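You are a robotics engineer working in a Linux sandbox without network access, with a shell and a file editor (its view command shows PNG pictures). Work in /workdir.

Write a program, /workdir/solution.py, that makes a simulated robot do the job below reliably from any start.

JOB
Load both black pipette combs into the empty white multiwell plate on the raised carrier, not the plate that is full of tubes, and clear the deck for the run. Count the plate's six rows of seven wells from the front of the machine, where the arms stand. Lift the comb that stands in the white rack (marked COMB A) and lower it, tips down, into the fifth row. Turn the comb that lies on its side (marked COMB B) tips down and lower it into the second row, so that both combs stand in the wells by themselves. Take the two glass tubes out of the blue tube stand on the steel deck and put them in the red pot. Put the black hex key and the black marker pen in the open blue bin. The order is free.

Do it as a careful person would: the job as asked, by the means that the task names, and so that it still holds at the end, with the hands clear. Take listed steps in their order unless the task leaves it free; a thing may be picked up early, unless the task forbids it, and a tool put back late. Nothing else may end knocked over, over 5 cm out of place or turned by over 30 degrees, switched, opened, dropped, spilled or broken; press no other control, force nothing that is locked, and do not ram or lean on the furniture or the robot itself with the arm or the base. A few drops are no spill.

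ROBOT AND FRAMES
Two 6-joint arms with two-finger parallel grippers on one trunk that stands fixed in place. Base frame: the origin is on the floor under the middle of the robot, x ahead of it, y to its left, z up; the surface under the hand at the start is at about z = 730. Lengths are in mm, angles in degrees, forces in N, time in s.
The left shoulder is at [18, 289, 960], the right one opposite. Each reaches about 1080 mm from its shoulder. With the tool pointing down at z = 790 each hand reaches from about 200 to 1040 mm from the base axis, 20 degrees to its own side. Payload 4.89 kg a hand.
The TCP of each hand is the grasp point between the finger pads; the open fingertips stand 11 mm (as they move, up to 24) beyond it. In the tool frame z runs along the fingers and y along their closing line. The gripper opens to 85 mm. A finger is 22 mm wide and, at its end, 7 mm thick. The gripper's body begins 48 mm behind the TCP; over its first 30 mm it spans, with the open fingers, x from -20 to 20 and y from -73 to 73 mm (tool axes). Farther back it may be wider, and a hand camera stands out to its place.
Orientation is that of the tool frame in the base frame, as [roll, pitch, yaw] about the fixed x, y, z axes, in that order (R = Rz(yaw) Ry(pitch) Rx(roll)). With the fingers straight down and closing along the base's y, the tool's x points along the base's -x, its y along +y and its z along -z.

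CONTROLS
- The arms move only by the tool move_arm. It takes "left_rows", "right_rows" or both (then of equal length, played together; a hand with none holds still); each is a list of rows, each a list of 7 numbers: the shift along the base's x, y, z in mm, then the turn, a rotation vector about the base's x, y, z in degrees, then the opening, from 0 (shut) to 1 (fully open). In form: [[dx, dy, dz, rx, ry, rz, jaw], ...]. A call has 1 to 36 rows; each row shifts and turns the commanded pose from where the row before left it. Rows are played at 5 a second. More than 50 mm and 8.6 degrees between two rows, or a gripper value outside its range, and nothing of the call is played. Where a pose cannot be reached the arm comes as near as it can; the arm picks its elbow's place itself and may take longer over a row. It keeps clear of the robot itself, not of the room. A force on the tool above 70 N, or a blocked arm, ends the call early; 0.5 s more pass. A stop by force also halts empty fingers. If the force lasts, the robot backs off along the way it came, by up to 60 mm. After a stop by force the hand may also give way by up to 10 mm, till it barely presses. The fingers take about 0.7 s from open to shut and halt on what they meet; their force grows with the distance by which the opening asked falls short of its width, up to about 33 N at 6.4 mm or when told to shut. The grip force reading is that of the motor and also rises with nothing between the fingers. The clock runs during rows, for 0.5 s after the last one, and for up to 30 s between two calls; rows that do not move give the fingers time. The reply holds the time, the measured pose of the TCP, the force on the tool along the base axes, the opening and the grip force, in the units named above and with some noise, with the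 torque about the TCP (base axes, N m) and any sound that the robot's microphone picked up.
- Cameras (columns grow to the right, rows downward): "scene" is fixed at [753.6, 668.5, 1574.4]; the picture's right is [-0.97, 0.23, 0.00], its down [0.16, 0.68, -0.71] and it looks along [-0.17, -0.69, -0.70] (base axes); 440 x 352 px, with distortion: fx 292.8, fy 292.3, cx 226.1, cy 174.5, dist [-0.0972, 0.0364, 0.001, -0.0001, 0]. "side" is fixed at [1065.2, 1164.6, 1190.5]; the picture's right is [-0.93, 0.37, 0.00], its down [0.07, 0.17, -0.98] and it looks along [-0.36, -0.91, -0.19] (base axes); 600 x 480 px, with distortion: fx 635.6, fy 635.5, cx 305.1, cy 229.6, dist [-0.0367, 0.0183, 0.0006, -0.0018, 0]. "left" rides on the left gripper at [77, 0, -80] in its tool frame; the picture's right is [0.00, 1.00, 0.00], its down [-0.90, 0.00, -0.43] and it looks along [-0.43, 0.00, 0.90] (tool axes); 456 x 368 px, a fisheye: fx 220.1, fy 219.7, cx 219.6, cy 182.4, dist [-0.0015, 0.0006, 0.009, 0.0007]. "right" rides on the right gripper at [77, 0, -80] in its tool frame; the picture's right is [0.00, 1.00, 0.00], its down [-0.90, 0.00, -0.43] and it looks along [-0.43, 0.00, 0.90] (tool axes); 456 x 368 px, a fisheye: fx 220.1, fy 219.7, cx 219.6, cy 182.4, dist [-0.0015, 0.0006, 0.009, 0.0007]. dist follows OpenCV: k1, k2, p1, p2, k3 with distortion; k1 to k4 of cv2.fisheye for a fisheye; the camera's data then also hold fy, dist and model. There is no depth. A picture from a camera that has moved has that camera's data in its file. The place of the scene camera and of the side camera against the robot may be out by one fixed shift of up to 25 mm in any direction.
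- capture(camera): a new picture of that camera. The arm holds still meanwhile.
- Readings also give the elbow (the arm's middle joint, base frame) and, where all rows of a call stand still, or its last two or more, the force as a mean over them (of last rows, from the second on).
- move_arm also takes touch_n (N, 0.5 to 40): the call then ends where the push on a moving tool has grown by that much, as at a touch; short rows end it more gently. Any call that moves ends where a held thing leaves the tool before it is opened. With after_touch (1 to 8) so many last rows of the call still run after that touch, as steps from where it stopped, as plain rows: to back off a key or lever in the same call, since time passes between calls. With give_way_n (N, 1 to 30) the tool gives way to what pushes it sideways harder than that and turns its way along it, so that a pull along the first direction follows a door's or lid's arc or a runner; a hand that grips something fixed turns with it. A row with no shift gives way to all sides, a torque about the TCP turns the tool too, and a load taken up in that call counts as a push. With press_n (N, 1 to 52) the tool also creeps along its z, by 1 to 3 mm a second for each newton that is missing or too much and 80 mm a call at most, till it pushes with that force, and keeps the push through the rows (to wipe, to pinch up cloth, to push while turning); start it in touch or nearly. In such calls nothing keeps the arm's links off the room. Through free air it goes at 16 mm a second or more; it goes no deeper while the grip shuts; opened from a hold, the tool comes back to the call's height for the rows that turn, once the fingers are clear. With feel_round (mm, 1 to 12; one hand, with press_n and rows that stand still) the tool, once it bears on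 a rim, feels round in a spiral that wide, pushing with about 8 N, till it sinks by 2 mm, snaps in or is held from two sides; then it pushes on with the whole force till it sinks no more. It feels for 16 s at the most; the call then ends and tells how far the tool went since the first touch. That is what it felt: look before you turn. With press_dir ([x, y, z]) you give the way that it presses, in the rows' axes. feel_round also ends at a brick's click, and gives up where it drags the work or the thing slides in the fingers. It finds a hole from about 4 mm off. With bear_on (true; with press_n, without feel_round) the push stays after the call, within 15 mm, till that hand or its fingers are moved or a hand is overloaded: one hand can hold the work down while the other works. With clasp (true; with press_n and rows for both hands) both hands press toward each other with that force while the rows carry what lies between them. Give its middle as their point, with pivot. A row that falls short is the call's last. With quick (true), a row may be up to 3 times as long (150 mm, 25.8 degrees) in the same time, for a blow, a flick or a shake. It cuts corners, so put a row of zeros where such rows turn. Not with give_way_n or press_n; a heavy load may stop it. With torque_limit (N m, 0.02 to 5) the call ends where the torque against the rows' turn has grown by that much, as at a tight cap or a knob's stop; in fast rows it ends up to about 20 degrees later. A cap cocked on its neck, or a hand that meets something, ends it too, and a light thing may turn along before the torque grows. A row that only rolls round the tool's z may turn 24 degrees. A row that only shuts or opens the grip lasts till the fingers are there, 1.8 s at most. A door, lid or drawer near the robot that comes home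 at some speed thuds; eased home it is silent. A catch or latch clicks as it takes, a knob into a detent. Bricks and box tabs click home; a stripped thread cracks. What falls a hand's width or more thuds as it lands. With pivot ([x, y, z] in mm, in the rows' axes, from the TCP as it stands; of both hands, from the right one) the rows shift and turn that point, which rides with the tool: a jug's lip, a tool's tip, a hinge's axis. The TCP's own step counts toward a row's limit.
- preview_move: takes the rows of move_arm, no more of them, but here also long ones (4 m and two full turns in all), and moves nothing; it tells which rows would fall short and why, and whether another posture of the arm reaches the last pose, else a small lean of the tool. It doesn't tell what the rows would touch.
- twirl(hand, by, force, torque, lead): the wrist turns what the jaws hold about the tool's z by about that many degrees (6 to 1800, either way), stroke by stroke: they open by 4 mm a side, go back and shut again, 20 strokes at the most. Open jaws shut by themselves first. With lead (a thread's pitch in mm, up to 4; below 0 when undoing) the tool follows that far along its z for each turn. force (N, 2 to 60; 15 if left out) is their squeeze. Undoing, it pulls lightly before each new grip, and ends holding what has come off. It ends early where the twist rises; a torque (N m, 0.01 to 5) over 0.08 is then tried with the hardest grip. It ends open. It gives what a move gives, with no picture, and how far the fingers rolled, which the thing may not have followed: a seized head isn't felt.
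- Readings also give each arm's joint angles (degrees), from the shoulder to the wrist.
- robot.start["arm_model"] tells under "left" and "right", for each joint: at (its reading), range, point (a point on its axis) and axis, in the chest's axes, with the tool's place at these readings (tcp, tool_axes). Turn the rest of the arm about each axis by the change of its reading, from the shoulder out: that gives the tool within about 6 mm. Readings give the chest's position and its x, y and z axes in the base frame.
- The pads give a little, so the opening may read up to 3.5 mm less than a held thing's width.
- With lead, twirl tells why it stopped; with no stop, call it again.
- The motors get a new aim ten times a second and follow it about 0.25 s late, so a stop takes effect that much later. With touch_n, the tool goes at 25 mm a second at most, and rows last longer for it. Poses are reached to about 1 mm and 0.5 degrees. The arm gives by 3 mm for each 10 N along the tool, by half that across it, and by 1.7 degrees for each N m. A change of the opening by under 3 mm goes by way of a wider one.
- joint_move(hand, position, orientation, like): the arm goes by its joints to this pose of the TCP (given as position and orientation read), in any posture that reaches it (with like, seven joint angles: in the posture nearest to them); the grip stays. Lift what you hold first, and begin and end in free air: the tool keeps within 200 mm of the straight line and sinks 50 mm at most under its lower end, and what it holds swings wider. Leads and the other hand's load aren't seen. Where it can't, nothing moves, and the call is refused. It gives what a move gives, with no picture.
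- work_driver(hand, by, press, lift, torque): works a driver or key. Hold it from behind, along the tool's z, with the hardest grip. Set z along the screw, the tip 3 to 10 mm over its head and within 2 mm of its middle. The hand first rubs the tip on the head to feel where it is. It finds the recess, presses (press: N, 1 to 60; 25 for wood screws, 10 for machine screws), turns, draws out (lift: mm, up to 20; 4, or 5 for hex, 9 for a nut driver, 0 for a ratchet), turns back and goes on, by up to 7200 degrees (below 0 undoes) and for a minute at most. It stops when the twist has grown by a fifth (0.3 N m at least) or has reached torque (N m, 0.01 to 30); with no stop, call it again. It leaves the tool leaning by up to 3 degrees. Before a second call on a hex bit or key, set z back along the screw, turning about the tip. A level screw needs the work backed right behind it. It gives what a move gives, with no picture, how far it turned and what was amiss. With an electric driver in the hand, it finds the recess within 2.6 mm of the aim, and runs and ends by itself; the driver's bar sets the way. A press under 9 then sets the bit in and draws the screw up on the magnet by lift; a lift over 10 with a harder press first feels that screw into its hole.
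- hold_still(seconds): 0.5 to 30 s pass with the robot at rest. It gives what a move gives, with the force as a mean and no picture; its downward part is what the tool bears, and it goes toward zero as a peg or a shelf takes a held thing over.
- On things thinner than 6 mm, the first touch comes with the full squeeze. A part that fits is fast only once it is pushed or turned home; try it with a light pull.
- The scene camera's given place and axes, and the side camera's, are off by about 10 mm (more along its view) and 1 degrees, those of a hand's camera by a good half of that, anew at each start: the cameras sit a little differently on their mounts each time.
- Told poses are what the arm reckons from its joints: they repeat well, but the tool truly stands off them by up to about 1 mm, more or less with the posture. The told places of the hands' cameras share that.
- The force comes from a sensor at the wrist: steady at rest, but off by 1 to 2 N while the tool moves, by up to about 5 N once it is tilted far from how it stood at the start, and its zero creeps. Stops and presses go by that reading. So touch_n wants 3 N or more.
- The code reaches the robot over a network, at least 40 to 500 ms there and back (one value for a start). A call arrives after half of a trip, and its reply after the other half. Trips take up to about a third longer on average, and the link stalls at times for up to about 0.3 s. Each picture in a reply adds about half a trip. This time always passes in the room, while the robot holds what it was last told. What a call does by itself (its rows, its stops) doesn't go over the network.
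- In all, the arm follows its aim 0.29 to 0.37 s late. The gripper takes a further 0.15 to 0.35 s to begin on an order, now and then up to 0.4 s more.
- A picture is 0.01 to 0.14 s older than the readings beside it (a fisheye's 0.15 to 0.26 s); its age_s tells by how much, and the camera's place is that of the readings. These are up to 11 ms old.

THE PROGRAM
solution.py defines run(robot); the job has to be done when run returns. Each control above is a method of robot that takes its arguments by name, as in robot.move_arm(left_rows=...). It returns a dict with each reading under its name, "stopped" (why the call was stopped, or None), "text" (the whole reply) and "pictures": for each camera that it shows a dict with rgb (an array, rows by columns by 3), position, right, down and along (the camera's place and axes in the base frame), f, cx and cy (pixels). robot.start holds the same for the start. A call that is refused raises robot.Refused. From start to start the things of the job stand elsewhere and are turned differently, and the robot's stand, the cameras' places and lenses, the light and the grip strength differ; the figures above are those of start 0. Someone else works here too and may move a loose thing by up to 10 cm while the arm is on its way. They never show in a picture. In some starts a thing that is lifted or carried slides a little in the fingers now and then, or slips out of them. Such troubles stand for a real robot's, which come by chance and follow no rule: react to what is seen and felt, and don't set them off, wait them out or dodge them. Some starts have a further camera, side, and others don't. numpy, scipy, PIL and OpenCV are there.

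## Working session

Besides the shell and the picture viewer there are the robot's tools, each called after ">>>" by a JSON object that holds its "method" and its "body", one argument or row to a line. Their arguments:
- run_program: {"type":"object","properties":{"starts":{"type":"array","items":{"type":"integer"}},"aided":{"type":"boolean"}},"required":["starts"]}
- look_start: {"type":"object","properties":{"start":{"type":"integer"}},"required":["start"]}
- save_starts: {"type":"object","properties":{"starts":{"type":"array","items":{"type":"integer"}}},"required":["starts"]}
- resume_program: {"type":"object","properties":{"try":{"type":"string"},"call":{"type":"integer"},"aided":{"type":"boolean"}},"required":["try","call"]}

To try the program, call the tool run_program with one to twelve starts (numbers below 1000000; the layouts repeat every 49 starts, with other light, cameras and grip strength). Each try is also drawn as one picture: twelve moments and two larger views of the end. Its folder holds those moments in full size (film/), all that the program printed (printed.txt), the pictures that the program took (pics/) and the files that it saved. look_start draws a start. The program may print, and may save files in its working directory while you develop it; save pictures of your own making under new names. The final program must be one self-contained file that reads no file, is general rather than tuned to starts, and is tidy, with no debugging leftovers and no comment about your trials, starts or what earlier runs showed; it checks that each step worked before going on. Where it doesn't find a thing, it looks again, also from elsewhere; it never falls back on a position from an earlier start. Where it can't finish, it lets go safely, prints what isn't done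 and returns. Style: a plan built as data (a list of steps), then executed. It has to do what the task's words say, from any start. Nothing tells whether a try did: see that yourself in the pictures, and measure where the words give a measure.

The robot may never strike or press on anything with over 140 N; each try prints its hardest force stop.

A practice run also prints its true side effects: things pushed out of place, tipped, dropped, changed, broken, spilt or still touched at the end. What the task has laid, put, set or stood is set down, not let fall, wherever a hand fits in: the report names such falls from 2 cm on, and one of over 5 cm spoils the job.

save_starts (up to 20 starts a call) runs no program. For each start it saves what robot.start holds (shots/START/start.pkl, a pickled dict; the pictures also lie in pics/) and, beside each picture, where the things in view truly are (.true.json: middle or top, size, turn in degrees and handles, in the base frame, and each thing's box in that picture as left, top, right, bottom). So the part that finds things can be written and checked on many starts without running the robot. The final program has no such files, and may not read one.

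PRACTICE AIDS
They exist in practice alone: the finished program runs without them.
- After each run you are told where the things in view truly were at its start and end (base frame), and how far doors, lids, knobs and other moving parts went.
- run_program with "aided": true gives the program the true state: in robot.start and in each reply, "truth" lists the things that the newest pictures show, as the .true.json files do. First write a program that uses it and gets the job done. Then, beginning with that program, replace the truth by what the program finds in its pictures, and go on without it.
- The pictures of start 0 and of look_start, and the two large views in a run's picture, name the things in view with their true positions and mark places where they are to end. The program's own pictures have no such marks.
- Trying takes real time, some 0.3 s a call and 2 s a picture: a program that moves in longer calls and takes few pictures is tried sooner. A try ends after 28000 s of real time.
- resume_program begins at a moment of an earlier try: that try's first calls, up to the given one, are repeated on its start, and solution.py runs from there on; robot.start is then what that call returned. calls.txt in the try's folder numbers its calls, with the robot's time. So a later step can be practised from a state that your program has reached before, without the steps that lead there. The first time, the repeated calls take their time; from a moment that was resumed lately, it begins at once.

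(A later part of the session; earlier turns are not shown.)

```bash
cd /workdir && cat src/p4_things* src/p5_cell*
```

```text
# ---------------------------------------------------------------- the things of the job

def best_fit(fits):
    return max(fits, key=lambda fit: fit[0], default=(0.0, None))


class Rest:
    """A way to lie on a level surface, and a point that then stands out in a layer of the picture."""

    def __init__(self, layer, mark, attitude=np.eye(4)):
        self.layer, self.mark, self.attitude = layer, mark, attitude


class Thing:
    """A kind of thing: its shape, the room it takes, how it can lie, and the least score of a true fit.

    After a turn by the period it looks the same.
    """

    def __init__(self, shape, bulk, rests, least, period=360):
        self.shape, self.bulk, self.rests, self.least, self.period = shape, bulk, rests, least, period
        self.middle = (shape.corners.min(0) + shape.corners.max(0)) / 2
        self.radius = np.linalg.norm(shape.corners - self.middle, axis=1).max()
        self.points = np.vstack([box_points(*box[:2], 14) for box in bulk])

    def lowest(self, pose):
        return apply(pose, self.shape.corners)[:, 2].min()

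    def track(self, views, pose, reach=2.0, free=False):
        """(score, pose) of the best fit within some grains of a pose; on the same level unless free."""
        spread = reach * self.shape.grain
        swing = np.degrees(spread / self.radius) if self.period else 0.0
        pose = self.shape.search(views, pose, [spread, spread, spread * free, swing * free, swing * free, swing],
                                 shift(apply(pose, self.middle)))
        return self.shape.score(views, pose), pose

    def guesses(self, view, rest, level, allowed):
        """Rough (agreement, pose) pairs: the best few for each patch of marks in a picture."""
        step, found = 1.3 * self.shape.grain, []
        lever = np.linalg.norm(self.shape.corners - rest.mark, axis=1).max()
        stride = 30 / np.ceil(30 / np.degrees(1.3 * step / lever))
        fan = sorted(np.arange(stride / 2 - 15, 15, stride), key=abs) if self.period else [0]
        mark = apply(rest.attitude, rest.mark)
        centred = shift(-mark[:2], level - min(self.lowest(rest.attitude), 0)) @ rest.attitude
        spots = view.on_level(view.marks(rest.layer), apply(centred, rest.mark)[2])
        steep = unit(view.eye - spots)[:, 2] > 0.6
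        spots = np.unique(np.round(spots[steep & allowed(spots) & view.shows(spots), :2] / step), axis=0)
        patches = np.floor(spots * step / 90)
        for patch in np.unique(patches, axis=0):
            here, best = spots[(patches == patch).all(1)] * step, []
            here = here[np.argsort(np.linalg.norm(here - here.mean(0), axis=1))]
            for yaw in range(0, self.period or 1, 30):
                trials = np.repeat([turn(Z, yaw + more) @ centred for more in fan], len(here), axis=0)
                trials[:, :2, 3] += np.tile(here, (len(fan), 1))
                value = self.shape.agreement([view], trials, 1.0)
                best.append((value.max(), trials[value.argmax()]))
            found += sorted(best, key=lambda guess: -guess[0])[:4]
        return found

    def spot(self, views, rest, level, allowed):
        """(score, pose) of the best fit anywhere in the pictures that is allowed."""
        def showing(pose):
            return [view for view in views if view.shows(apply(pose, [rest.mark]))[0]]

        guesses = [(value + self.shape.agreement(showing(pose), pose[None], 1.0)[0], pose)
                   for view in views for value, pose in self.guesses(view, rest, level, allowed)
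                   if showing(pose) and allowed(apply(pose, self.points)).mean() > 0.7]
        tried = []
        for _, pose in sorted(guesses, key=lambda guess: -guess[0]):
            if len(tried) < 8 and all(np.any(np.greater(apart(pose, other), (self.shape.grain, 10)))
                                      for other in tried):
                tried.append(pose)
        return best_fit(self.track(showing(pose), pose, 1.2) for pose in tried)


def pipette(y=0.0):
    """The parts of one glass tube that stands on its white tip."""
    return [rod(0, y, 4, 1.8, 16.3, PLAIN, crease=0), rod(0, y, 7.3, 25.6, 90.6, GLASS, opaque=False, crease=0),
            rod(0, y, 11.5, 90.6, 92, PLAIN, opaque=False, crease=0)]


def comb_shape():
    """Origin at the middle tip, x from the glass toward the back plate, z along the handle."""
    parts = [block((0, -100, 61), (25, 100, 88.3), BLACK, crease=0),
             block((8, -100, 52.5), (25, 100, 62), BLACK, crease=0),
             block((11.5, -100, 87), (25, 100, 100.3), BLACK, crease=0),
             block((25, -100, 60.5), (30.2, 100, 100.3), PLAIN), block((11.5, -100, 100.3), (30.2, 100, 105.5), PLAIN),
             block((3.5, -51.5, 105.5), (30.6, 51.5, 113.5), CREAM), block((4, -29, 113.5), (31, 29, 120.8), CREAM),
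             rod(HANDLE_X, 0, 12.5, 120.8, 161, PLAIN)]
    for y in WELLS.holes[:7, 1]:
        parts += pipette(y) + [rod(0, y, 8.2, 76.3, 81.2, GLASS, crease=0)]
    return Shape(parts, 6.0)


def bin_shape():
    """Origin under the middle of the floor, x toward the low front."""
    blue = dict(look=[(BLUE, 1, 1.0)], crease=0)
    walls = [prism([(side * 66, 0), (side * 70, 0), (side * 75, 124.5), (side * 71, 124.5)], -114, 114,
                   pose=turn(unit(X + Y + Z), 120), **blue) for side in (-1, 1)]
    return Shape(walls + [block((-111, -69, 0), (111, 69, 5), **blue), block((111, -69, 0), (117, 69, 69), **blue),
                          block((-112, -72, 0), (-110, 72, 114), **blue),
                          block((-117, -74, 113), (-107, 74, 124.5), **blue)], 14.0)


HANDLE_X = 16.5
FLOOR = 5.0                                  # of the pot and the bin, above the deck
LYING = shift(0, 0, 9) @ turn(Y, 90)

COMB = Thing(comb_shape(),
             [((-7, -92, 0), (7, 92, 52)), ((-12, -101, 52), (31, 101, 105)), ((3, -52, 105), (31, 52, 121)),
              ((4, -12.5, 121), (29, 12.5, 161), 12.5)],
             [Rest(GREY, (14, 14, 58), turn(Y, 90)), Rest(DETAIL, (30, 0, 108), turn(Y, -86))], 0.33)
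BIN = Thing(bin_shape(),
            [((-118, -76, 0), (118, -66.5, 65)), ((-118, -76, 65), (118, -69.5, 126)),
             ((-118, 66.5, 0), (118, 76, 65)), ((-118, 69.5, 65), (118, 76, 126)),
             ((-118, -76, 0), (-109, 76, 110)), ((-118, -76, 110), (-100, 76, 126)),
             ((108, -76, 0), (118, 76, 70))],
            [Rest(BLUE, (0, 0, 60))], 0.2)
POT = Thing(Shape([rod(0, 0, 38.7, 0, 86, [(RED, 1, 1.0)], taper=1.22, crease=0)], 10.0),
            [((-47, -47, 0), (47, 47, 86), 47, 5)], [Rest(RED, (0, 0, 60))], 0.3, period=0)
STAND = Thing(Shape([block((-20.3, -92.7, 15), (20.3, 92.7, 50.5), [(BLUE, 1, 1.0)])], 8.0),
              [((-21, -93, 0), (21, 93, 50)), ((-25, -97, 0), (25, 97, 9))], [Rest(BLUE, (0, 0, 50))], 0.3, period=180)
TUBE = Thing(Shape(pipette(), 3.0),
             [((-7.5, -7.5, 0), (7.5, 7.5, 88), 7.5), ((-11.5, -11.5, 88), (11.5, 11.5, 92), 11.5)],
             [], 0.2)
PEN = Thing(Shape([rod(0, 0, 9, 18, 67, BLACK, pose=LYING, crease=0.7),
                   rod(0, 0, 8.3, -60.5, 18, GLASS, pose=LYING, crease=0),
                   rod(0, 0, 8.4, -67.5, -60.5, BLACK, pose=LYING, crease=0.7)], 6.0, slim=True,
                  tones=[[(x, 0, 9) for x in np.linspace(*span, 7)] for span in ((28, 60), (-50, 8))]),
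            [((-68, -9, 0), (68, 9, 18))], [Rest(GREY, (42, 0, 9))], 0.4)
KEY = Thing(Shape([block((-47.5, -2.5, 1), (44, 2.5, 4), BLACK, crease=0),
                   block((42.5, 1, 1), (47.5, 33, 4), BLACK, crease=0)], 3.5, slim=True),
            [((-48, -3, 0), (48, 3, 5)), ((42, -3, 0), (48, 33, 5))],
            [Rest(GREY, (20, 0, 2.5), shift(0, 0, 2.5) @ turn(X, roll) @ shift(0, 0, -2.5)) for roll in (0, 180)], 0.4)

# How a lying tube shows in the relief: (brightness, from and to along it, from and to beside its axis)
TUBE_PATTERN = [(1.2, 2, 16, -1, 4), (-0.8, 17, 22, -1, 4), (0.45, 23, 95, -1, 2.5),
                (-0.55, 24, 90, 5.5, 8), (-1.3, 89, 94, 7, 12)]


def lying_tubes(views, middle, reach, pitch=1.25):
    """(likeness, pose) of what looks most like a tube on the deck near a point, the best first.

    Glass on steel has next to no edges, so the pictures are laid over each other on the deck
    and their fine detail is compared with the pattern of a tube.
    """
    span = np.arange(-reach - 55, reach + 55, pitch)
    ground = np.stack(np.meshgrid(span + middle[0], span + middle[1], [DECK + 8]), -1)[:, :, 0]
    sheet, count = np.zeros((2, len(span), len(span)), np.float32)
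    for view in views:
        shown = view.shows(ground.reshape(-1, 3)).reshape(sheet.shape) & (unit(view.eye - ground)[..., 2] > 0.6)
        shown = cv2.erode(shown.astype(np.uint8), np.ones((9, 9), np.uint8))
        sheet += np.tanh(pick(view.relief(), view.project(ground)) / 0.03) * shown
        count += shown
    sheet /= np.maximum(count, 1)
    power = sheet ** 2 + np.where(count > 0, 0.004, 0.1).astype(np.float32)
    xs, ys = np.meshgrid(*[np.arange(-48, 49) * pitch] * 2)
    found = []
    for yaw in range(0, 360, 3):
        local = (xs + 1j * ys) * np.exp(-1j * np.radians(yaw))
        along, beside = local.real + 46, np.abs(local.imag)
        pattern = sum(value * ((a < along) & (along < b) & (c < beside) & (beside < d))
                      for value, a, b, c, d in TUBE_PATTERN)
        window = ((-8 < along) & (along < 100) & (beside < 17)).astype(float)
        pattern = (cv2.GaussianBlur(pattern, (0, 0), 1.0) - cv2.GaussianBlur(pattern, (0, 0), 2.6)) * window
        likeness = cv2.filter2D(sheet, -1, pattern / np.linalg.norm(pattern)) \
            / np.sqrt(cv2.filter2D(power, -1, window).clip(1e-3))
        likeness[np.hypot(*np.meshgrid(span, span)) > reach] = 0
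        top = np.unravel_index(likeness.argmax(), likeness.shape)
        found.append((likeness[top], shift(ground[top]) @ turn(Z, yaw) @ turn(Y, 86) @ shift(0, 0, -46)))
    distinct = []
    for fit in sorted(found, key=lambda fit: -fit[0]):
        if all(np.linalg.norm(apply(fit[1] - pose, TUBE.middle)) > 40 for _, pose in distinct):
            distinct.append(fit)
    return distinct


# ---------------------------------------------------------------- what the robot knows of the deck

THINGS = {"bin": BIN, "pot": POT, "stand": STAND, "pen": PEN, "key": KEY, "tube": TUBE,
          "comb A": COMB, "comb B": COMB}

# The machine as boxes in the frame of the empty plate's wells, and the rack in that of its free holes
MACHINE = {"carrier": [((-140, -385, -52), (140, 128, 14)), ((-98, -430, -260), (140, 30, -52))],
           "conveyor": [((195, -600, -260), (420, 900, 43)), ((145, -600, -260), (195, 130, -17)),
                        ((145, 505, -260), (195, 900, -17))],
           "panel": [((-285, -800, -260), (0, -505, -147))],
           "left end": [((0, 640, -260), (420, 1000, -107)), ((-280, 700, -260), (0, 900, -217)),
                        ((-280, 880, -260), (0, 1100, 3))]}
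RACK = ((-88, -112, -44), (32, 112, 0))
WELL_TOP, WELL_BOTTOM = 12.0, -24.0           # from the level at which the wells look dark
RACK_ROWS, RACK_DEPTH = 68.0, 38.0

# Where the cameras look first, and the hand attitudes (heading, lean, spin) that calibrate them
PLATE_LOOKOUTS = [(830, -180), (890, -240), (890, -110), (750, -240), (750, -110), (830, 20), (830, -380)]
RACK_LOOKOUTS = [(680, 340), (720, 260), (720, 420), (600, 340), (780, 340), (660, 160), (660, 520)]
SURVEY_LOOKOUTS = [(450, -430), (450, -130), (660, -130), (470, 150), (640, -450), (680, 150)]
REAR_LOOKOUTS = [(880, 100), (880, 380), (470, 420), (670, 400), (800, -120)]
PLATE_ATTITUDES = [(0, 20, -130), (-30, 30, -100), (30, 30, -100), (-60, 30, -160),
                   (0, 30, 100), (0, 15, 140), (90, 30, 120)]
RACK_ATTITUDES = [(0, 25, -90, -25), (-90, 30, -90, -25), (180, 30, -60, -25), (0, -22, 0, 0),
                  (180, 30, 60, 25), (135, 30, 90, 25), (0, 25, 90, 25)]


class Cell:
    """The two arms, and the poses of all that has been found so far."""

    def __init__(self, robot):
        self.robot, self.reading = robot, robot.start
        self.left, self.right = Arm(self, "left"), Arm(self, "right")
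        self.plate, self.rack = None, None
        self.poses, self.lost = {}, {}
        self.tubes_in_pot, self.glass_in_pot = 0, 0.0
        self.obstacles = {"deck": [Obstacle(np.eye(4), (150, -1500, 0), (1600, 1500, DECK))],
                          "unseen deck": [Obstacle(np.eye(4), (280, -1500, 0), (1600, 1500, DECK + 170))],
                          "unseen machine": [Obstacle(np.eye(4), (600, -700, 0), (1600, 20, DECK + 290))]}

    def other(self, arm):
        return self.left if arm is self.right else self.right

    def note(self, name, pose):
        """Remember where a thing is; None if it is in a hand or lost."""
        self.poses[name] = pose
        self.obstacles[name] = [] if pose is None else [Obstacle(pose, *box) for box in THINGS[name].bulk]

    def lose(self, name, pose):
        """Forget a thing, but not where it was last."""
        self.lost[name] = apply(pose, THINGS[name].middle)
        self.note(name, None)

    def whereabouts(self, name):
        pose = self.poses.get(name)
        return self.lost.get(name, self.rack[:3, 3]) if pose is None else apply(pose, THINGS[name].middle)

    def arm_for(self, name):
        """The nearer arm for a comb; for the rest the right one, as far as it reaches well."""
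        left, right = (np.linalg.norm((self.whereabouts(name) - arm.chain.base)[:2])
                       for arm in (self.left, self.right))
        return self.right if right < left or (right < 800 and THINGS[name] is not COMB) else self.left

    def around(self, name):
        """The obstacles that can hide a thing or be in its place."""
        skip = (name, "deck", "unseen deck", "key", "tube")
        return [box for key, group in self.obstacles.items() if key not in skip for box in group]

    def covered(self, name, views):
        for view in views:
            view.covers = self.around(name)
        return views

    def park(self, arm):
        side = 1 if arm is self.left else -1
        goal = shift(320, 600 * side, 1180) @ pointing(20 * side)
        if apart(arm.pose, goal)[0] > 30:
            arm.travel(goal, settle=0)

    def use(self, arm):
        self.park(self.other(arm))
        return arm

    def look_at(self, arm, point, distance, spin=0):
        """A picture of a point from above, with the least lean that the arm's reach allows."""
        heading = arm.heading(point)
        return arm.look_from(viewpoint(point, distance + more, pointing(heading + veer, lean, spin))
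                             for lean in (0, 12, 24, 36, 48) for more in (0, 60) for veer in (0, 25, -25))

    # -- the fixed things, which also calibrate the cameras

    def _calibrate(self, arm, grid, lookouts, viewpoints):
        for lookout in lookouts:
            view = arm.look_from(lookout)
            rough = grid.find(view) if view else None
            if rough is not None:
                views = [view] + [arm.look_from(choices) for choices in viewpoints(rough[:3, 3])]
                try:
                    pose, arm.mount = grid.calibrate([view for view in views if view])
                    return pose
                except Failed as trouble:
                    print(f"{arm.side} camera: {trouble}")
        raise Failed("no grid of holes found")

    def find_plate(self):
        def above(point, heading, lean, spin):
            return [shift(point) @ pointing(heading, lean + more, spin) @ shift(-LENS) for more in (0, 6, 12)]

        self.plate = self._calibrate(
            self.use(self.right), WELLS,
            [above((x, y, DECK + 550), 0, 20, -130) for x, y in PLATE_LOOKOUTS],
            lambda middle: [above(middle + (-5, 0, 230), *attitude) for attitude in PLATE_ATTITUDES])
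        del self.obstacles["unseen machine"]
        self.obstacles.update({name: [Obstacle(self.plate, *box) for box in boxes]
                               for name, boxes in MACHINE.items()})

    def find_rack(self):
        self.rack = self._calibrate(
            self.use(self.left), RACK_HOLES,
            [[shift(x, y, DECK + 420) @ pointing(0, -12) @ shift(-LENS)] for x, y in RACK_LOOKOUTS],
            lambda middle: [[viewpoint(middle, distance, pointing(*attitude[:3]), 10, attitude[3])
                             for distance in (260, 300, 340)] for attitude in RACK_ATTITUDES])
        self.obstacles["rack"] = [Obstacle(self.rack, *RACK)]
        for name, point, distance in (("comb A", apply(self.rack, (-RACK_ROWS, 0, 60)), 260),
                                      ("comb B", np.array([*REAR_LOOKOUTS[0], DECK]), 380)):
            self.lost[name] = point
            view = self.look_at(self.left, point, distance)
            if view:
                self.accept(name, *(self.in_rack(name, view) if name == "comb A" else self.lying(name, [view])))

    def row(self, number):
        """The frame of a comb that stands upright in this row, counted from the front."""
        return self.plate @ shift(WELLS.holes[7 * (number - 1), 0], 0, WELL_BOTTOM)

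    # -- the loose things

    def accept(self, name, score, pose, part=1.0):
        """Note a fit if it is good enough; True if it is."""
        good = score > part * THINGS[name].least
        if good:
            self.note(name, pose)
        return good

    def standing(self, name, views, guess):
        """(score, pose) of a comb that stands in holes near a guess."""
        self.covered(name, views)
        pose = COMB.shape.search(views, guess, [3, 2, 3, 0.7, 6, 1.5], guess @ shift(0, 0, 35))
        return COMB.shape.score(views, pose), pose

    def in_rack(self, name, view):
        """(score, pose) of a comb that stands or leans in the holes of the rack."""
        self.covered(name, [view])
        guesses = [self.rack @ shift(row, 0, 0) @ turn(Z, facing) @ turn(Y, lean)
                   @ shift(0, 0, 0.2 * abs(lean) - RACK_DEPTH) for row in (-RACK_ROWS, 0)
                   for facing in (0, 180) for lean in range(-35, 36, 5)]
        guesses.sort(key=lambda guess: -COMB.shape.agreement([view], guess[None], 1.0)[0])
        return best_fit(self.standing(name, [view], guess) for guess in guesses[:6])

    def across_rack(self, name, view):
        """(score, pose) of a comb that lies on the rack or against it."""
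        self.covered(name, [view])
        guesses = []
        for facing, lean, x in itertools.product((0, 180), range(-120, 121, 10), range(-210, 151, 10)):
            attitude = turn(Z, facing) @ turn(Y, lean) @ shift(-COMB.middle)
            points = apply(attitude, COMB.points)
            borne = (RACK[0][0] < points[:, 0] + x) & (points[:, 0] + x < RACK[1][0])
            heights = points[:, 2] - np.where(borne, RACK[1][2], RACK[0][2])
            feet = points[heights < heights.min() + 8, 0]
            if borne[heights < heights.min() + 8].any() and feet.min() < 0 < feet.max():
                trials = np.array([self.rack @ placed(x, y, -heights.min(), yaw) @ attitude
                                   for y in sorted(range(-80, 81, 8), key=abs)
                                   for yaw in sorted(range(-20, 21, 4), key=abs)])
                value = COMB.shape.agreement([view], trials, 1.0)
                guesses.append((value.max(), trials[value.argmax()]))
        guesses.sort(key=lambda guess: -guess[0])
        return best_fit(COMB.track([view], guess, 1.2, free=True) for _, guess in guesses[:8])

    def lying(self, name, views):
        """(score, pose) of a thing that is anywhere on the open deck in these pictures."""
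        def allowed(points):
            room = np.min([box.distance(points) for box in self.around(name)], axis=0)
            return (room > -2) & (points[:, 0] > 200) & (np.hypot(points[:, 0], points[:, 1]) < 1200)

        thing = THINGS[name]
        return best_fit(thing.spot(self.covered(name, views), rest, DECK, allowed) for rest in thing.rests)

    def spot(self, name, view):
        """Look for a thing anywhere in a picture; True if it is there."""
        fits = [self.lying(name, [view])]
        if THINGS[name] is COMB and np.linalg.norm((view.eye - self.rack[:3, 3])[:2]) < 300:
            fits += [self.in_rack(name, view), self.across_rack(name, view)]
        return self.accept(name, *best_fit(fits))

    def confirm(self, name, view):
        """Find a thing again in a picture, where it was or anywhere else; True if it is there."""
        score, pose = THINGS[name].track(self.covered(name, [view]), self.poses[name])
        if THINGS[name] is COMB:
            more, free = COMB.track([view], pose, 0.8, free=True)
            if more > score + 0.03 or abs(COMB.lowest(pose) - DECK) > 0.1:
                score, pose = more, free
        return self.accept(name, score, pose, 0.8 if THINGS[name].shape.slim else 1.0) or self.spot(name, view)

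    def survey(self):
        """Find the loose things in pictures of the whole deck."""
        arm, views = self.use(self.right), []
        for x, y in SURVEY_LOOKOUTS:
            views += filter(None, [self.look_at(arm, np.array([x, y, DECK]), 420)])
            if len(views) >= 4 and all([self.accept(name, *self.lying(name, views))
                                        for name in ("bin", "pot", "stand")]):
                break
        else:
            raise Failed("the bin, the pot and the stand were not all seen")
        self.obstacles.pop("unseen deck", None)
        for name in ("pen", "key"):
            self.accept(name, *self.lying(name, views))

    def lookouts(self, name):
        """The points of the deck to search for a thing, beginning where it was last."""
        last = np.r_[self.whereabouts(name)[:2], DECK]
        points = [np.array([x, y, DECK]) for x, y in SURVEY_LOOKOUTS + REAR_LOOKOUTS]
        return [last] + sorted(points, key=lambda point: np.linalg.norm(point - last))

    def look_closely(self, name, arm):
        """Find a thing again from near by; True if it is there."""
        if self.poses.get(name) is not None:
            for distance, spin in ((180, 0), (330, 60)):
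                view = self.look_at(self.use(arm or self.arm_for(name)), self.whereabouts(name),
                                    distance + THINGS[name].radius, spin)
                if view and self.confirm(name, view):
                    return True
            self.lose(name, self.poses[name])
        return False

    def locate(self, name, arm=None):
        """The pose of a thing from a close picture; it is searched for if it isn't where it was."""
        if self.look_closely(name, arm):
            return self.poses[name]
        for spin, point in itertools.product((0, 70), self.lookouts(name)):
            view = self.look_at(self.use(arm or (self.left if point[1] > 0 else self.right)), point, 380, spin)
            if view and self.spot(name, view) and self.look_closely(name, arm):
                return self.poses[name]
        raise Lost(f"the {name} is nowhere to be seen")
```

```bash
cd /workdir && cat src/p2_view* src/p3_shape*; cat tmp/body_key6.py
```

```text
# ---------------------------------------------------------------- pictures

GREY, RED, BLUE, YELLOW, DETAIL = range(5)
FULL_CONTRAST = np.array([0.25, 0.25, 0.2, 0.06])


def pick(image, pixels):
    """Values of an image between its pixels."""
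    count = int(np.prod(pixels.shape[:-1]))
    sheet = np.zeros((count // 256 + 1, 256, 2), np.float32)
    sheet.reshape(-1, 2)[:count] = pixels.reshape(-1, 2)
    values = cv2.remap(image, sheet, None, cv2.INTER_LINEAR, borderMode=cv2.BORDER_REPLICATE)
    return values.reshape((-1,) + image.shape[2:])[:count].reshape(pixels.shape[:-1] + image.shape[2:])


class View:
    """A picture of a fisheye hand camera, with its geometry and colour channels."""

    def __init__(self, picture, mount, tool, gap):
        self.rgb = np.asarray(picture["rgb"], np.float32)
        self.focal = np.array([picture["f"], picture["fy"]])
        self.centre = np.array([picture["cx"], picture["cy"]])
        self.bend = np.r_[np.asarray(picture["dist"])[::-1], 1.0]
        self.given = shift(apply(tool, LENS))
        axes = np.array([picture["right"], picture["down"], picture["along"]]).T
        self.given[:3, :3] = Rotation.from_matrix(axes).as_matrix()
        self.grey, self.tool, self.gap, self._kept = self.rgb.mean(2), tool, gap, {}
        self.covers = []
        self.remount(mount)

    def remount(self, mount):
        self.camera = self.given @ shift(mount[:3]) @ turn(mount[3:])
        self.eye = self.camera[:3, 3]
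        self._kept.pop("field", None)
        return self

    def project(self, points):
        local = (np.asarray(points, float) - self.eye) @ self.camera[:3, :3]
        angle = np.arctan2(np.linalg.norm(local[..., :2], axis=-1), local[..., 2])
        angle = np.minimum(angle, 1.6)
        radius = angle * np.polyval(self.bend, angle ** 2)
        return unit(local[..., :2]) * radius[..., None] * self.focal + self.centre

    def rays(self, pixels):
        flat = (np.asarray(pixels, float) - self.centre) / self.focal
        radius = angle = np.linalg.norm(flat, axis=-1, keepdims=True)
        for _ in range(10):
            angle = angle - 0.8 * (angle * np.polyval(self.bend, angle ** 2) - radius)
        return np.concatenate([unit(flat) * np.sin(angle), np.cos(angle)], -1) @ self.camera[:3, :3].T

    def on_level(self, pixels, height):
        rays = self.rays(pixels)
        return self.eye + rays * (height - self.eye[2]) / np.minimum(rays[..., 2:], -1e-3)

    def layers(self, blur):
        """Grey, redness, blueness and yellowness of the picture, smoothed."""
        if blur not in self._kept:
            plain = self.rgb[(self.grey > 70) & (self.grey < 225)]
            cast = np.median(plain / plain.mean(1)[:, None], 0)
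            unclipped = np.clip((255 - self.rgb.max(2)) / 10, 0, 1)
            red, green, blue = np.moveaxis(self.rgb / cast, 2, 0)
            stack = np.dstack([self.grey, (red - np.maximum(green, blue)).clip(0), (blue - red).clip(0),
                               (np.minimum(red, green) - blue).clip(0) * unclipped])
            self._kept[blur] = cv2.GaussianBlur(stack.astype(np.float32), (0, 0), blur)
        return self._kept[blur]

    @property
    def field(self):
        """Where the picture shows neither the gripper nor the rim of the lens."""
        if "field" not in self._kept:
            field = np.zeros(self.grey.shape, np.uint8)
            cv2.circle(field, tuple(int(v) for v in self.centre), int(1.04 * self.focal[0]), 1, -1)
            field[[0, 1, -2, -1], :] = field[:, [0, 1, -2, -1]] = 0
            for low, high in hand_boxes(self.gap):
                outline = self.project(apply(self.tool, box_points(low, high, 12)))
                cv2.fillConvexPoly(field, cv2.convexHull(outline.astype(np.int32)), 0)
            self._kept["field"] = cv2.erode(field, np.ones((5, 5), np.uint8))
        return self._kept["field"]

    def shows(self, points):
        """Which points lie in the open field and behind none of the covers."""
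        shown = pick(self.field, self.project(points)) > 0
        for cover in self.covers:
            shown &= ~cover.hides(self.eye, points)
        return shown

    def shade(self):
        """The brightness of small dark things as a part of that of their ground."""
        if "shade" not in self._kept:
            disc = cv2.getStructuringElement(cv2.MORPH_ELLIPSE, (27, 27))
            ground = cv2.morphologyEx(cv2.GaussianBlur(self.grey, (0, 0), 1), cv2.MORPH_CLOSE, disc)
            self._kept["shade"] = self.grey / np.maximum(ground, 1), ground
        return self._kept["shade"]

    def relief(self):
        """The fine detail of the picture, which the bare deck lacks, as a part of the brightness."""
        if "relief" not in self._kept:
            fine, coarse = (cv2.GaussianBlur(np.log(self.grey + 25), (0, 0), blur) for blur in (0.9, 2.1))
            self._kept["relief"] = fine - coarse
        return self._kept["relief"]

    def marks(self, layer):
        """Pixels of a strong colour or of fine detail; for the grey layer, those of small dark things."""
        if layer == DETAIL:
            power = np.sqrt(cv2.GaussianBlur(self.relief() ** 2, (0, 0), 2))
            mask = power > max(0.015, 3 * np.percentile(power[self.field > 0], 25))
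        elif layer == GREY:
            mask = cv2.GaussianBlur(self.shade()[0], (0, 0), 0.8) < 0.72
        else:
            smooth = self.layers(1.5)
            mask = smooth[..., layer] > 1.2 * FULL_CONTRAST[layer] * (smooth[..., GREY] + 25)
        return np.argwhere(mask & (self.field > 0))[:, ::-1]

    def dark_spots(self, cut):
        """Middles of the small dark spots that lie on a light ground."""
        if cut not in self._kept:
            self._kept[cut] = self._spots(cut)
        return self._kept[cut]

    def _spots(self, cut):
        shade, ground = self.shade()
        count, labels, stats, _ = cv2.connectedComponentsWithStats(
            ((shade < cut) & (ground > 90)).astype(np.uint8))
        spots = []
        for label in range(1, count):
            x, y, width, height, area = stats[label]
            if area < 14 or max(width, height) > 27 or min(x, y) < 3 \
                    or x + width > shade.shape[1] - 3 or y + height > shade.shape[0] - 3:
                continue
            patch = np.s_[y - 1:y + height + 1, x - 1:x + width + 1]
            weight = cv2.dilate((labels[patch] == label).astype(np.uint8), np.ones((3, 3))) \
                * np.clip((cut + 0.12 - shade[patch]) / 0.24, 0, 1)
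            spots.append([(weight * index).sum() / weight.sum() for index in np.mgrid[patch][::-1]])
        return np.array(spots).reshape(-1, 2)


# ---------------------------------------------------------------- grids of holes

class Grid:
    """Level rows of dark holes. In its frame x counts the rows away from the robot."""

    def __init__(self, rows, row_pitch, heights, cut):
        self.counts, self.pitch = np.array([rows, 7]), np.array([row_pitch, 28.32])
        self.heights, self.cut = heights, cut
        index = np.array(list(np.ndindex(rows, 7))) - (self.counts - 1) / 2
        self.holes = np.c_[index * self.pitch, np.zeros(len(index))]

    def find(self, view):
        """The pose of the grid if a picture shows it from end to end, else None."""
        rays = view.rays(view.dark_spots(self.cut))
        rays = rays[rays[:, 2] < -0.5]
        spots = (rays[:, 0] + 1j * rays[:, 1]) / -rays[:, 2]
        best = (0.55 * len(self.holes), 0.0, None)
        for origin in spots:
            for neighbour in spots[np.argsort(np.abs(spots - origin))[1:5]]:
                scale = (neighbour - origin) / (1j * self.pitch[1])
                if self.heights[0] < view.eye[2] - 1 / abs(scale) < self.heights[1] and scale.real > 0:
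                    best = max(best, self._grow(view, spots, origin, scale), key=lambda b: b[:2])
        return best[2]

    def _grow(self, view, spots, origin, scale):
        """Spread a lattice from one spot: how many spots it takes in, how well, and its pose."""
        for reach in (1, 2, 6):
            local = (spots - origin) / scale
            index = np.round(np.c_[local.real, local.imag] / self.pitch)
            ideal = (index * self.pitch) @ [1, 1j]
            good = (np.abs(local - ideal) < 4.5) & (np.abs(index) <= np.minimum(reach, self.counts - 1)).all(1)
            if good.sum() < 2:
                return 0, 0.0, None
            (scale, origin), *_ = np.linalg.lstsq(np.c_[ideal, ideal * 0 + 1][good], spots[good], rcond=None)
        index = index[good]
        corners = -np.array(list(np.ndindex(*self.counts)))
        inside = ((index >= corners[:, None]) & (index < corners[:, None] + self.counts)).all(2).sum(1)
        middle = ((corners[inside.argmax()] + (self.counts - 1) / 2) * self.pitch) @ [1, 1j]
        middle = (origin + scale * middle) / abs(scale)
        pose = placed(view.eye[0] + middle.real, view.eye[1] + middle.imag,
                      view.eye[2] - 1 / abs(scale), np.degrees(np.angle(scale)))
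        certain = (inside > inside.max() - min(self.counts) / 3).sum() == 1
        return inside.max(), -np.abs(local - ideal)[good].mean(), pose if certain else None

    def match(self, view, pose, gate):
        """The holes that have a dark spot within gate pixels, and those spots."""
        spots = np.r_[view.dark_spots(self.cut), [[-99.0, -99.0]]]
        distance = np.linalg.norm(view.project(apply(pose, self.holes))[:, None] - spots, axis=2)
        good = distance.min(1) < gate
        return self.holes[good], spots[distance.argmin(1)[good]]

    def calibrate(self, views):
        """The grid's pose and the camera's mount from pictures with differently turned hands."""
        found = [(view, self.find(view.remount(np.zeros(6)))) for view in views]
        found = [(view, pose) for view, pose in found if pose is not None]
        if len(found) < 3:
            raise Failed("too few clear pictures of the holes")
        guess = np.median([np.r_[pose[:3, 3], bearing(pose[:3, 0])] for _, pose in found], axis=0)
        seen = [(view, *self.match(view, pose, 4.0)) for view, pose in found
                if np.linalg.norm(pose[:3, 3] - guess[:3]) < 45]
        unknown = np.r_[guess, np.zeros(6)]

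        def errors(values):
            misses = [view.remount(values[4:]).project(apply(placed(*values[:4]), holes)) - spots
                      for view, holes, spots in seen]
            return np.r_[np.concatenate(misses).ravel(), 0.3 * values[4:] / [6, 6, 15, 0.6, 0.6, 0.6]]

        for gate in (4.0, 2.0, 1.2, None):
            fit = least_squares(errors, unknown, loss="soft_l1", f_scale=0.4)
            unknown = fit.x
            if gate:
                seen = [(view, *self.match(view.remount(unknown[4:]), placed(*unknown[:4]), gate))
                        for view in views]
        if sum(len(holes) > 0.45 * len(self.holes) for _, holes, _ in seen) < 4 or fit.fun.std() > 0.5:
            raise Failed("the pictures of the holes do not agree")
        return placed(*unknown[:4]), unknown[4:]


WELLS = Grid(6, 30.25, (DECK + 150, DECK + 350), 0.5)
RACK_HOLES = Grid(1, 30.0, (DECK + 5, DECK + 90), 0.6)



# ---------------------------------------------------------------- shapes and their edges

# How the outline of a part shows: (layer, sign of inside against outside or 0, weight)
BLACK, WHITE, PLAIN = [(GREY, -1, 1.0)], [(GREY, 1, 1.0)], [(GREY, 0, 1.0)]
GLASS, CREAM = [(GREY, 0, 0.5)], [(GREY, 0, 1.0), (YELLOW, 1, 1.0)]


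class Solid:
    """A convex part between two rings of corners."""

    def __init__(self, lower, upper, look, opaque=True, crease=0.5):
        self.corners, self.look, self.opaque, self.crease = np.r_[lower, upper], look, opaque, crease
        count, middle = len(lower), self.corners.mean(0)
        this, following = np.arange(count), np.roll(np.arange(count), -1)
        faces = [[a, b, b + count] for a, b in zip(this, following)]
        faces = self.corners[faces + [[0, 1, 2], [count, count + 1, count + 2]]]
        normals = unit(np.cross(faces[:, 1] - faces[:, 0], faces[:, 2] - faces[:, 0]))
        self.normals = normals * np.sign(((faces[:, 0] - middle) * normals).sum(1))[:, None]
        self.offsets = (faces[:, 0] * self.normals).sum(1)
        self.ends = self.corners[np.r_[np.c_[this, following], np.c_[this, following] + count,
                                       np.c_[following, following + count]]]
        self.sides = np.c_[np.tile(this, 3), np.r_[this * 0 + count, this * 0 + count + 1, following]]
        self.sharp = self.normals[self.sides].prod(1).sum(1) < 0.75

    def edges(self, eye, spacing):
        """Points on the edges that face an eye, their outward directions and how they show."""
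        facing = (self.normals @ eye > self.offsets)[self.sides].sum(1)
        chosen = np.flatnonzero((facing == 1) | ((facing == 2) & self.sharp & (self.crease > 0)))
        runs = self.ends[chosen, 1] - self.ends[chosen, 0]
        outward = unit(np.cross(runs, self.ends[chosen, 0] - eye))
        outward *= np.sign((outward * self.normals[self.sides[chosen]].sum(1)).sum(1))[:, None]
        sights = self.ends[chosen].mean(1) - eye
        lengths = np.linalg.norm(np.cross(runs, unit(sights)), axis=1) / np.linalg.norm(sights, axis=1)
        passed = np.r_[0, np.cumsum(lengths)]
        marks = np.arange(spacing / 2, passed[-1], spacing)
        edge = np.searchsorted(passed, marks) - 1
        points = self.ends[chosen[edge], 0] + runs[edge] * ((marks - passed[edge]) / lengths[edge])[:, None]
        rows, outline = np.c_[points, outward[edge]], facing[chosen[edge]] == 1
        groups = [(outline, look) for look in self.look] + [(~outline, (GREY, 0, self.crease))]
        return np.vstack([np.c_[rows[mask], np.tile(look, (mask.sum(), 1))] for mask, look in groups])

    def hides(self, eye, points):
        """Which points lie behind or inside this part."""
        start = self.normals @ eye - self.offsets + 0.05
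        slope = (points - eye) @ self.normals.T
        cut = -start / np.where(np.abs(slope) < 1e-9, 1e-9, slope)
        enter, leave = np.where(slope < 0, cut, 0).max(1), np.where(slope >= 0, cut, 1).min(1)
        return enter < leave


def prism(ring, low, high, look, pose=np.eye(4), taper=1.0, **options):
    ring, middle = np.array(ring, float), np.mean(ring, 0)
    lower = np.c_[ring, np.full(len(ring), low)]
    upper = np.c_[middle + (ring - middle) * taper, np.full(len(ring), high)]
    return Solid(apply(pose, lower), apply(pose, upper), look, **options)


def block(low, high, look, **options):
    ring = [(low[0], low[1]), (high[0], low[1]), (high[0], high[1]), (low[0], high[1])]
    return prism(ring, low[2], high[2], look, **options)


def rod(x, y, radius, low, high, look, **options):
    angles = np.radians(np.arange(0, 360, 15))
    return prism(np.c_[np.cos(angles), np.sin(angles)] * radius + [x, y], low, high, look, **options)


def moved(pose, moves, about):
    """A pose after each of some small moves (shift and rotation vector) in the frame given."""
    steps = np.tile(np.eye(4), (len(moves), 1, 1))
    steps[:, :3, :3] = Rotation.from_rotvec(moves[:, 3:], degrees=True).as_matrix()
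    steps[:, :3, 3] = moves[:, :3]
    return about @ steps @ inverse(about) @ pose


class Shape:
    """Convex parts that can be fitted to the edges in pictures.

    The grain is the size of its features. A slim shape would also fit any line or corner,
    so it has to show all of its four sides. Tones are points that look dark, and points that look light.
    """

    def __init__(self, parts, grain, slim=False, tones=None):
        self.parts, self.grain, self.slim, self.tones = parts, grain, slim, tones
        self.corners = np.vstack([part.corners for part in parts])

    def edges(self, view, pose, spacing=4.0):
        """Rows of point, outward direction, layer, sign and weight in view, and the weight out of it."""
        eye = apply(inverse(pose), view.eye)
        rows = np.vstack([part.edges(eye, spacing / view.focal[0]) for part in self.parts])
        for part in self.parts:
            if part.opaque:
                rows = rows[~part.hides(eye, rows[:, :3] + 0.1 * rows[:, 3:6])]
        shown = view.shows(apply(pose, rows[:, :3]))
        return rows[shown], rows[~shown, 8].sum()

    def coarseness(self, view, pose):
        """The grain in pixels."""
        return self.grain * view.focal[0] / np.linalg.norm(apply(pose, self.corners.mean(0)) - view.eye)

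    @staticmethod
    def _drawn(view, pose, rows):
        pixels = view.project(apply(pose, rows[:, :3]))
        return pixels, unit(view.project(apply(pose, rows[:, :3] + 0.3 * rows[:, 3:6])) - pixels)

    @staticmethod
    def _steps(view, rows, pixels, outward, scale):
        """The step across each edge, signed as expected, and the step that counts as a full one."""
        image = view.layers(0.6 * scale)
        inner, outer = pick(image, pixels - scale * outward), pick(image, pixels + scale * outward)
        layer = rows[:, 6].astype(int)
        step = (inner - outer)[..., np.arange(len(rows)), layer]
        full = FULL_CONTRAST[layer] * ((inner + outer)[..., GREY] / 2 + 25)
        return np.where(rows[:, 7] == 0, np.abs(step), step * rows[:, 7]), full

    def _toned(self, views, trials):
        """How well the pictures show the shape's tones at some poses, from 0 to 1."""
        if self.tones is None or not views:
            return np.ones(len(trials))
        dark, light = (np.median([pick(view.grey, view.project(apply_each(trials, points))) for view in views], (0, 2))
                       for points in self.tones)
        return np.clip(2.2 * (1 - dark / (light + 1)), 0.1, 1)

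    def agreement(self, views, trials, coarse):
        """How well the pictures show the shape's edges at poses close to the first one."""
        total, weight = np.zeros(len(trials)), 1.0
        for view in views:
            scale = np.clip(np.round(2 * coarse * self.coarseness(view, trials[0])) / 2, 1.5, 8)
            rows, unseen = self.edges(view, trials[0], 2.5 * scale)
            pixels = view.project(apply_each(trials, rows[:, :3]))
            step, full = self._steps(view, rows, pixels, self._drawn(view, trials[0], rows)[1], scale)
            total += (np.tanh(step / full) * (pick(view.field, pixels) > 0)) @ rows[:, 8]
            weight += rows[:, 8].sum() + 0.25 * unseen
        return total / weight * self._toned(views, trials)

    def score(self, views, pose):
        """The part of the shape's edges that meets sharp edges in the pictures."""
        met, shown, hidden = np.zeros(4), np.full(4, 0.25), 0.0
        for view in views:
            rows, unseen = self.edges(view, pose, 3.0 if self.slim else 4.0)
            misses, weights = self._misses(view, pose, rows, 2.5)
            side = np.round(np.arctan2(rows[:, 4], rows[:, 3]) * 2 / np.pi).astype(int) % 4
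            met += np.bincount(side, weights * np.exp(-0.5 * (misses / 1.2) ** 2), 4)
            shown += np.bincount(side, rows[:, 8], 4)
            hidden += unseen
        whole = met.sum() / (shown.sum() + 0.25 * hidden)
        return (np.sqrt(whole * (met / shown).min()) if self.slim else whole) * self._toned(views, pose[None])[0]

    def search(self, views, pose, spread, about):
        """The best pose within about the spread (mm and degrees, in the frame given) of a guess."""
        random, best, width = np.random.default_rng(1), np.zeros(6), np.array(spread, float)
        for coarse in (1.0, 1.0, 0.8, 0.6, 0.5, 0.4, 0.3):
            moves = np.r_[[best], best + width * random.standard_normal((300, 6))]
            value = self.agreement(views, moved(pose, moves, about), coarse)
            value -= 0.002 * ((moves / np.maximum(spread, 1e-6)) ** 2).sum(1)
            leaders = moves[np.argsort(-value)[:10]]
            best, width = leaders[0], 0.35 * width + 0.65 * np.sqrt(((leaders - leaders[0]) ** 2).mean(0))
        return self.refine(views, pose, spread, about, best)

    def refine(self, views, pose, spread, about, move=np.zeros(6)):
        """Pull the shape's edges onto the nearest edges of the pictures."""
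        stiffness = 4 / np.maximum(spread, 1e-3) ** 2
        for reach in (3.5, 3.0, 2.5, 2.0, 2.0, 1.5):
            now, *nudged = moved(pose, move + np.r_[[np.zeros(6)], 0.05 * np.eye(6)], about)
            found = []
            for view in views:
                rows = self.edges(view, now)[0]
                pixels, outward = self._drawn(view, now, rows)
                slopes = [((view.project(apply(trial, rows[:, :3])) - pixels) * outward).sum(1) / 0.05
                          for trial in nudged]
                found.append((np.transpose(slopes), *self._misses(view, now, rows, reach)))
            slopes, misses, weights = map(np.concatenate, zip(*found))
            step = np.zeros(6)
            for _ in range(5):
                trusted = slopes.T * weights / (1 + ((misses - slopes @ step) / (0.4 * reach)) ** 2) ** 2
                step = np.linalg.solve(trusted @ slopes + np.diag(stiffness), trusted @ misses - stiffness * move)
            move = move + step
        return moved(pose, move[None], about)[0]

    def _misses(self, view, pose, rows, reach):
        """How far outward of each edge point the picture has an edge, and how much that counts."""
        pixels, outward = self._drawn(view, pose, rows)
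        offsets = np.arange(-reach - 0.5, reach + 0.6, 0.5)
        step, full = self._steps(view, rows, pixels + offsets[:, None, None] * outward, outward, 1.0)
        offsets, before, middle, after = offsets[1:-1], step[:-2], step[1:-1], step[2:]
        strength = np.tanh(middle / full[1:-1]).clip(0) * (middle >= before) * (middle > after)
        best = (strength * np.exp(-0.5 * (offsets[:, None] / reach) ** 2)).argmax(0), np.arange(len(rows))
        between = 0.25 * (after - before)[best] / np.maximum((2 * middle - before - after)[best], 1e-6)
        return offsets[best[0]] + between.clip(-0.25, 0.25), rows[:, 8] * strength[best] ** 1.5
def body(cell):
    arm=cell.right; R=cell.robot
    def rep(): return 'z%.1f gap%.1f g%.0f Fz%.0f '%(arm.pose[2,3],arm.gap,cell.reading['right_grasp_force'],cell.reading['right_contact_force'][2])
    def tk():
        arm.look(); T=[t for t in R.truth if t['name']=='hex key']
        if not T: return 'unseen|'
        h=apply(inverse(arm.pose),T[0]['handles'][0]); c=apply(inverse(arm.pose),T[0]['centre'])
        return f"t{T[0]['tilt']} H{h[0]:.1f},{24-h[2]:.1f}|"
    def ori(key,lam,f,leg):
        along=key[:3,0] if leg==0 else -key[:3,1]
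        return turn(np.cross(Z,along),lam)@pointing(bearing(along)+f,0)
    def rocked(z0,key,lam,th,leg):
        along=key[:3,0] if leg==0 else -key[:3,1]
        def c(part):
            T=turned(z0,apply(z0,(0,0,24)),np.cross(Z,along),th*part)
            return lifted(T,11*(abs(T[2,0])-abs(z0[2,0])))
        return c
    def mkplan(x,lam,th,leg):
        def plan(pose):
            o=[resting(np.r_[apply(pose,(x,0,0) if leg==0 else (44.6,x,0))[:2],DECK+0.8],ori(pose,lam,f,leg),5.5) for f in(0,180)]
            return roomiest(o,lambda g:arm.room([backed(g,100),g,rocked(g,pose,lam,th,leg)(1)],gap=20,ignore=('deck','key')),8,'key')
        return plan
    cell.locate('key',arm)
    for x,lam,th,leg in ((14,-10,15,0),(14,10,15,0),(14,-20,15,0),(14,20,15,0),(14,-30,15,0),(-15,0,15,0),(-34,0,15,0),(22,0,15,1),(14,-10,25,0),(14,10,-10,0)):
        out=f'x{x} lam{lam} th{th} leg{leg}: '
        try:
            grasp=approach(cell,arm,'key',mkplan(x,lam,th,leg),12,lambda v: cell.confirm('key',v)); key=cell.poses['key']
            close_in(arm,lifted(grasp,6)); arm.feel(lifted(grasp,-5),4.0,1.0); z0=arm.pose.copy(); arm.press(2.5)
            arm.grip(3.6); out+=rep(); c=rocked(z0,key,lam,th,leg)
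            arm.follow(lambda p:lifted(c(p),-.5),10,2); out+=' ROCK '+rep()+tk()
            arm.follow(lambda p:lifted(c(1-p),-.5),10,2); out+=' BACK '+rep()+tk()
            z1=arm.pose.copy()
            arm.line(lifted(z1,20),10)
            arm.line(shift(-60,-40,40)@z1,45); arm.line(lifted(z1,20),45)
            out+=' SHAKE '+f'{arm.gap} '+tk()
            arm.feel(lifted(z1,-3),3.5,1.5)
            arm.grip(14); arm.line(lifted(z0,100)); print(out)
            if not cell.confirm('key',arm.look()): cell.locate('key',arm)
        except Failed as t:
            print(out,'LOST',str(t)[:20],rep()); arm.grip(14); arm.line(lifted(arm.pose,60)); cell.locate('key',arm)
```

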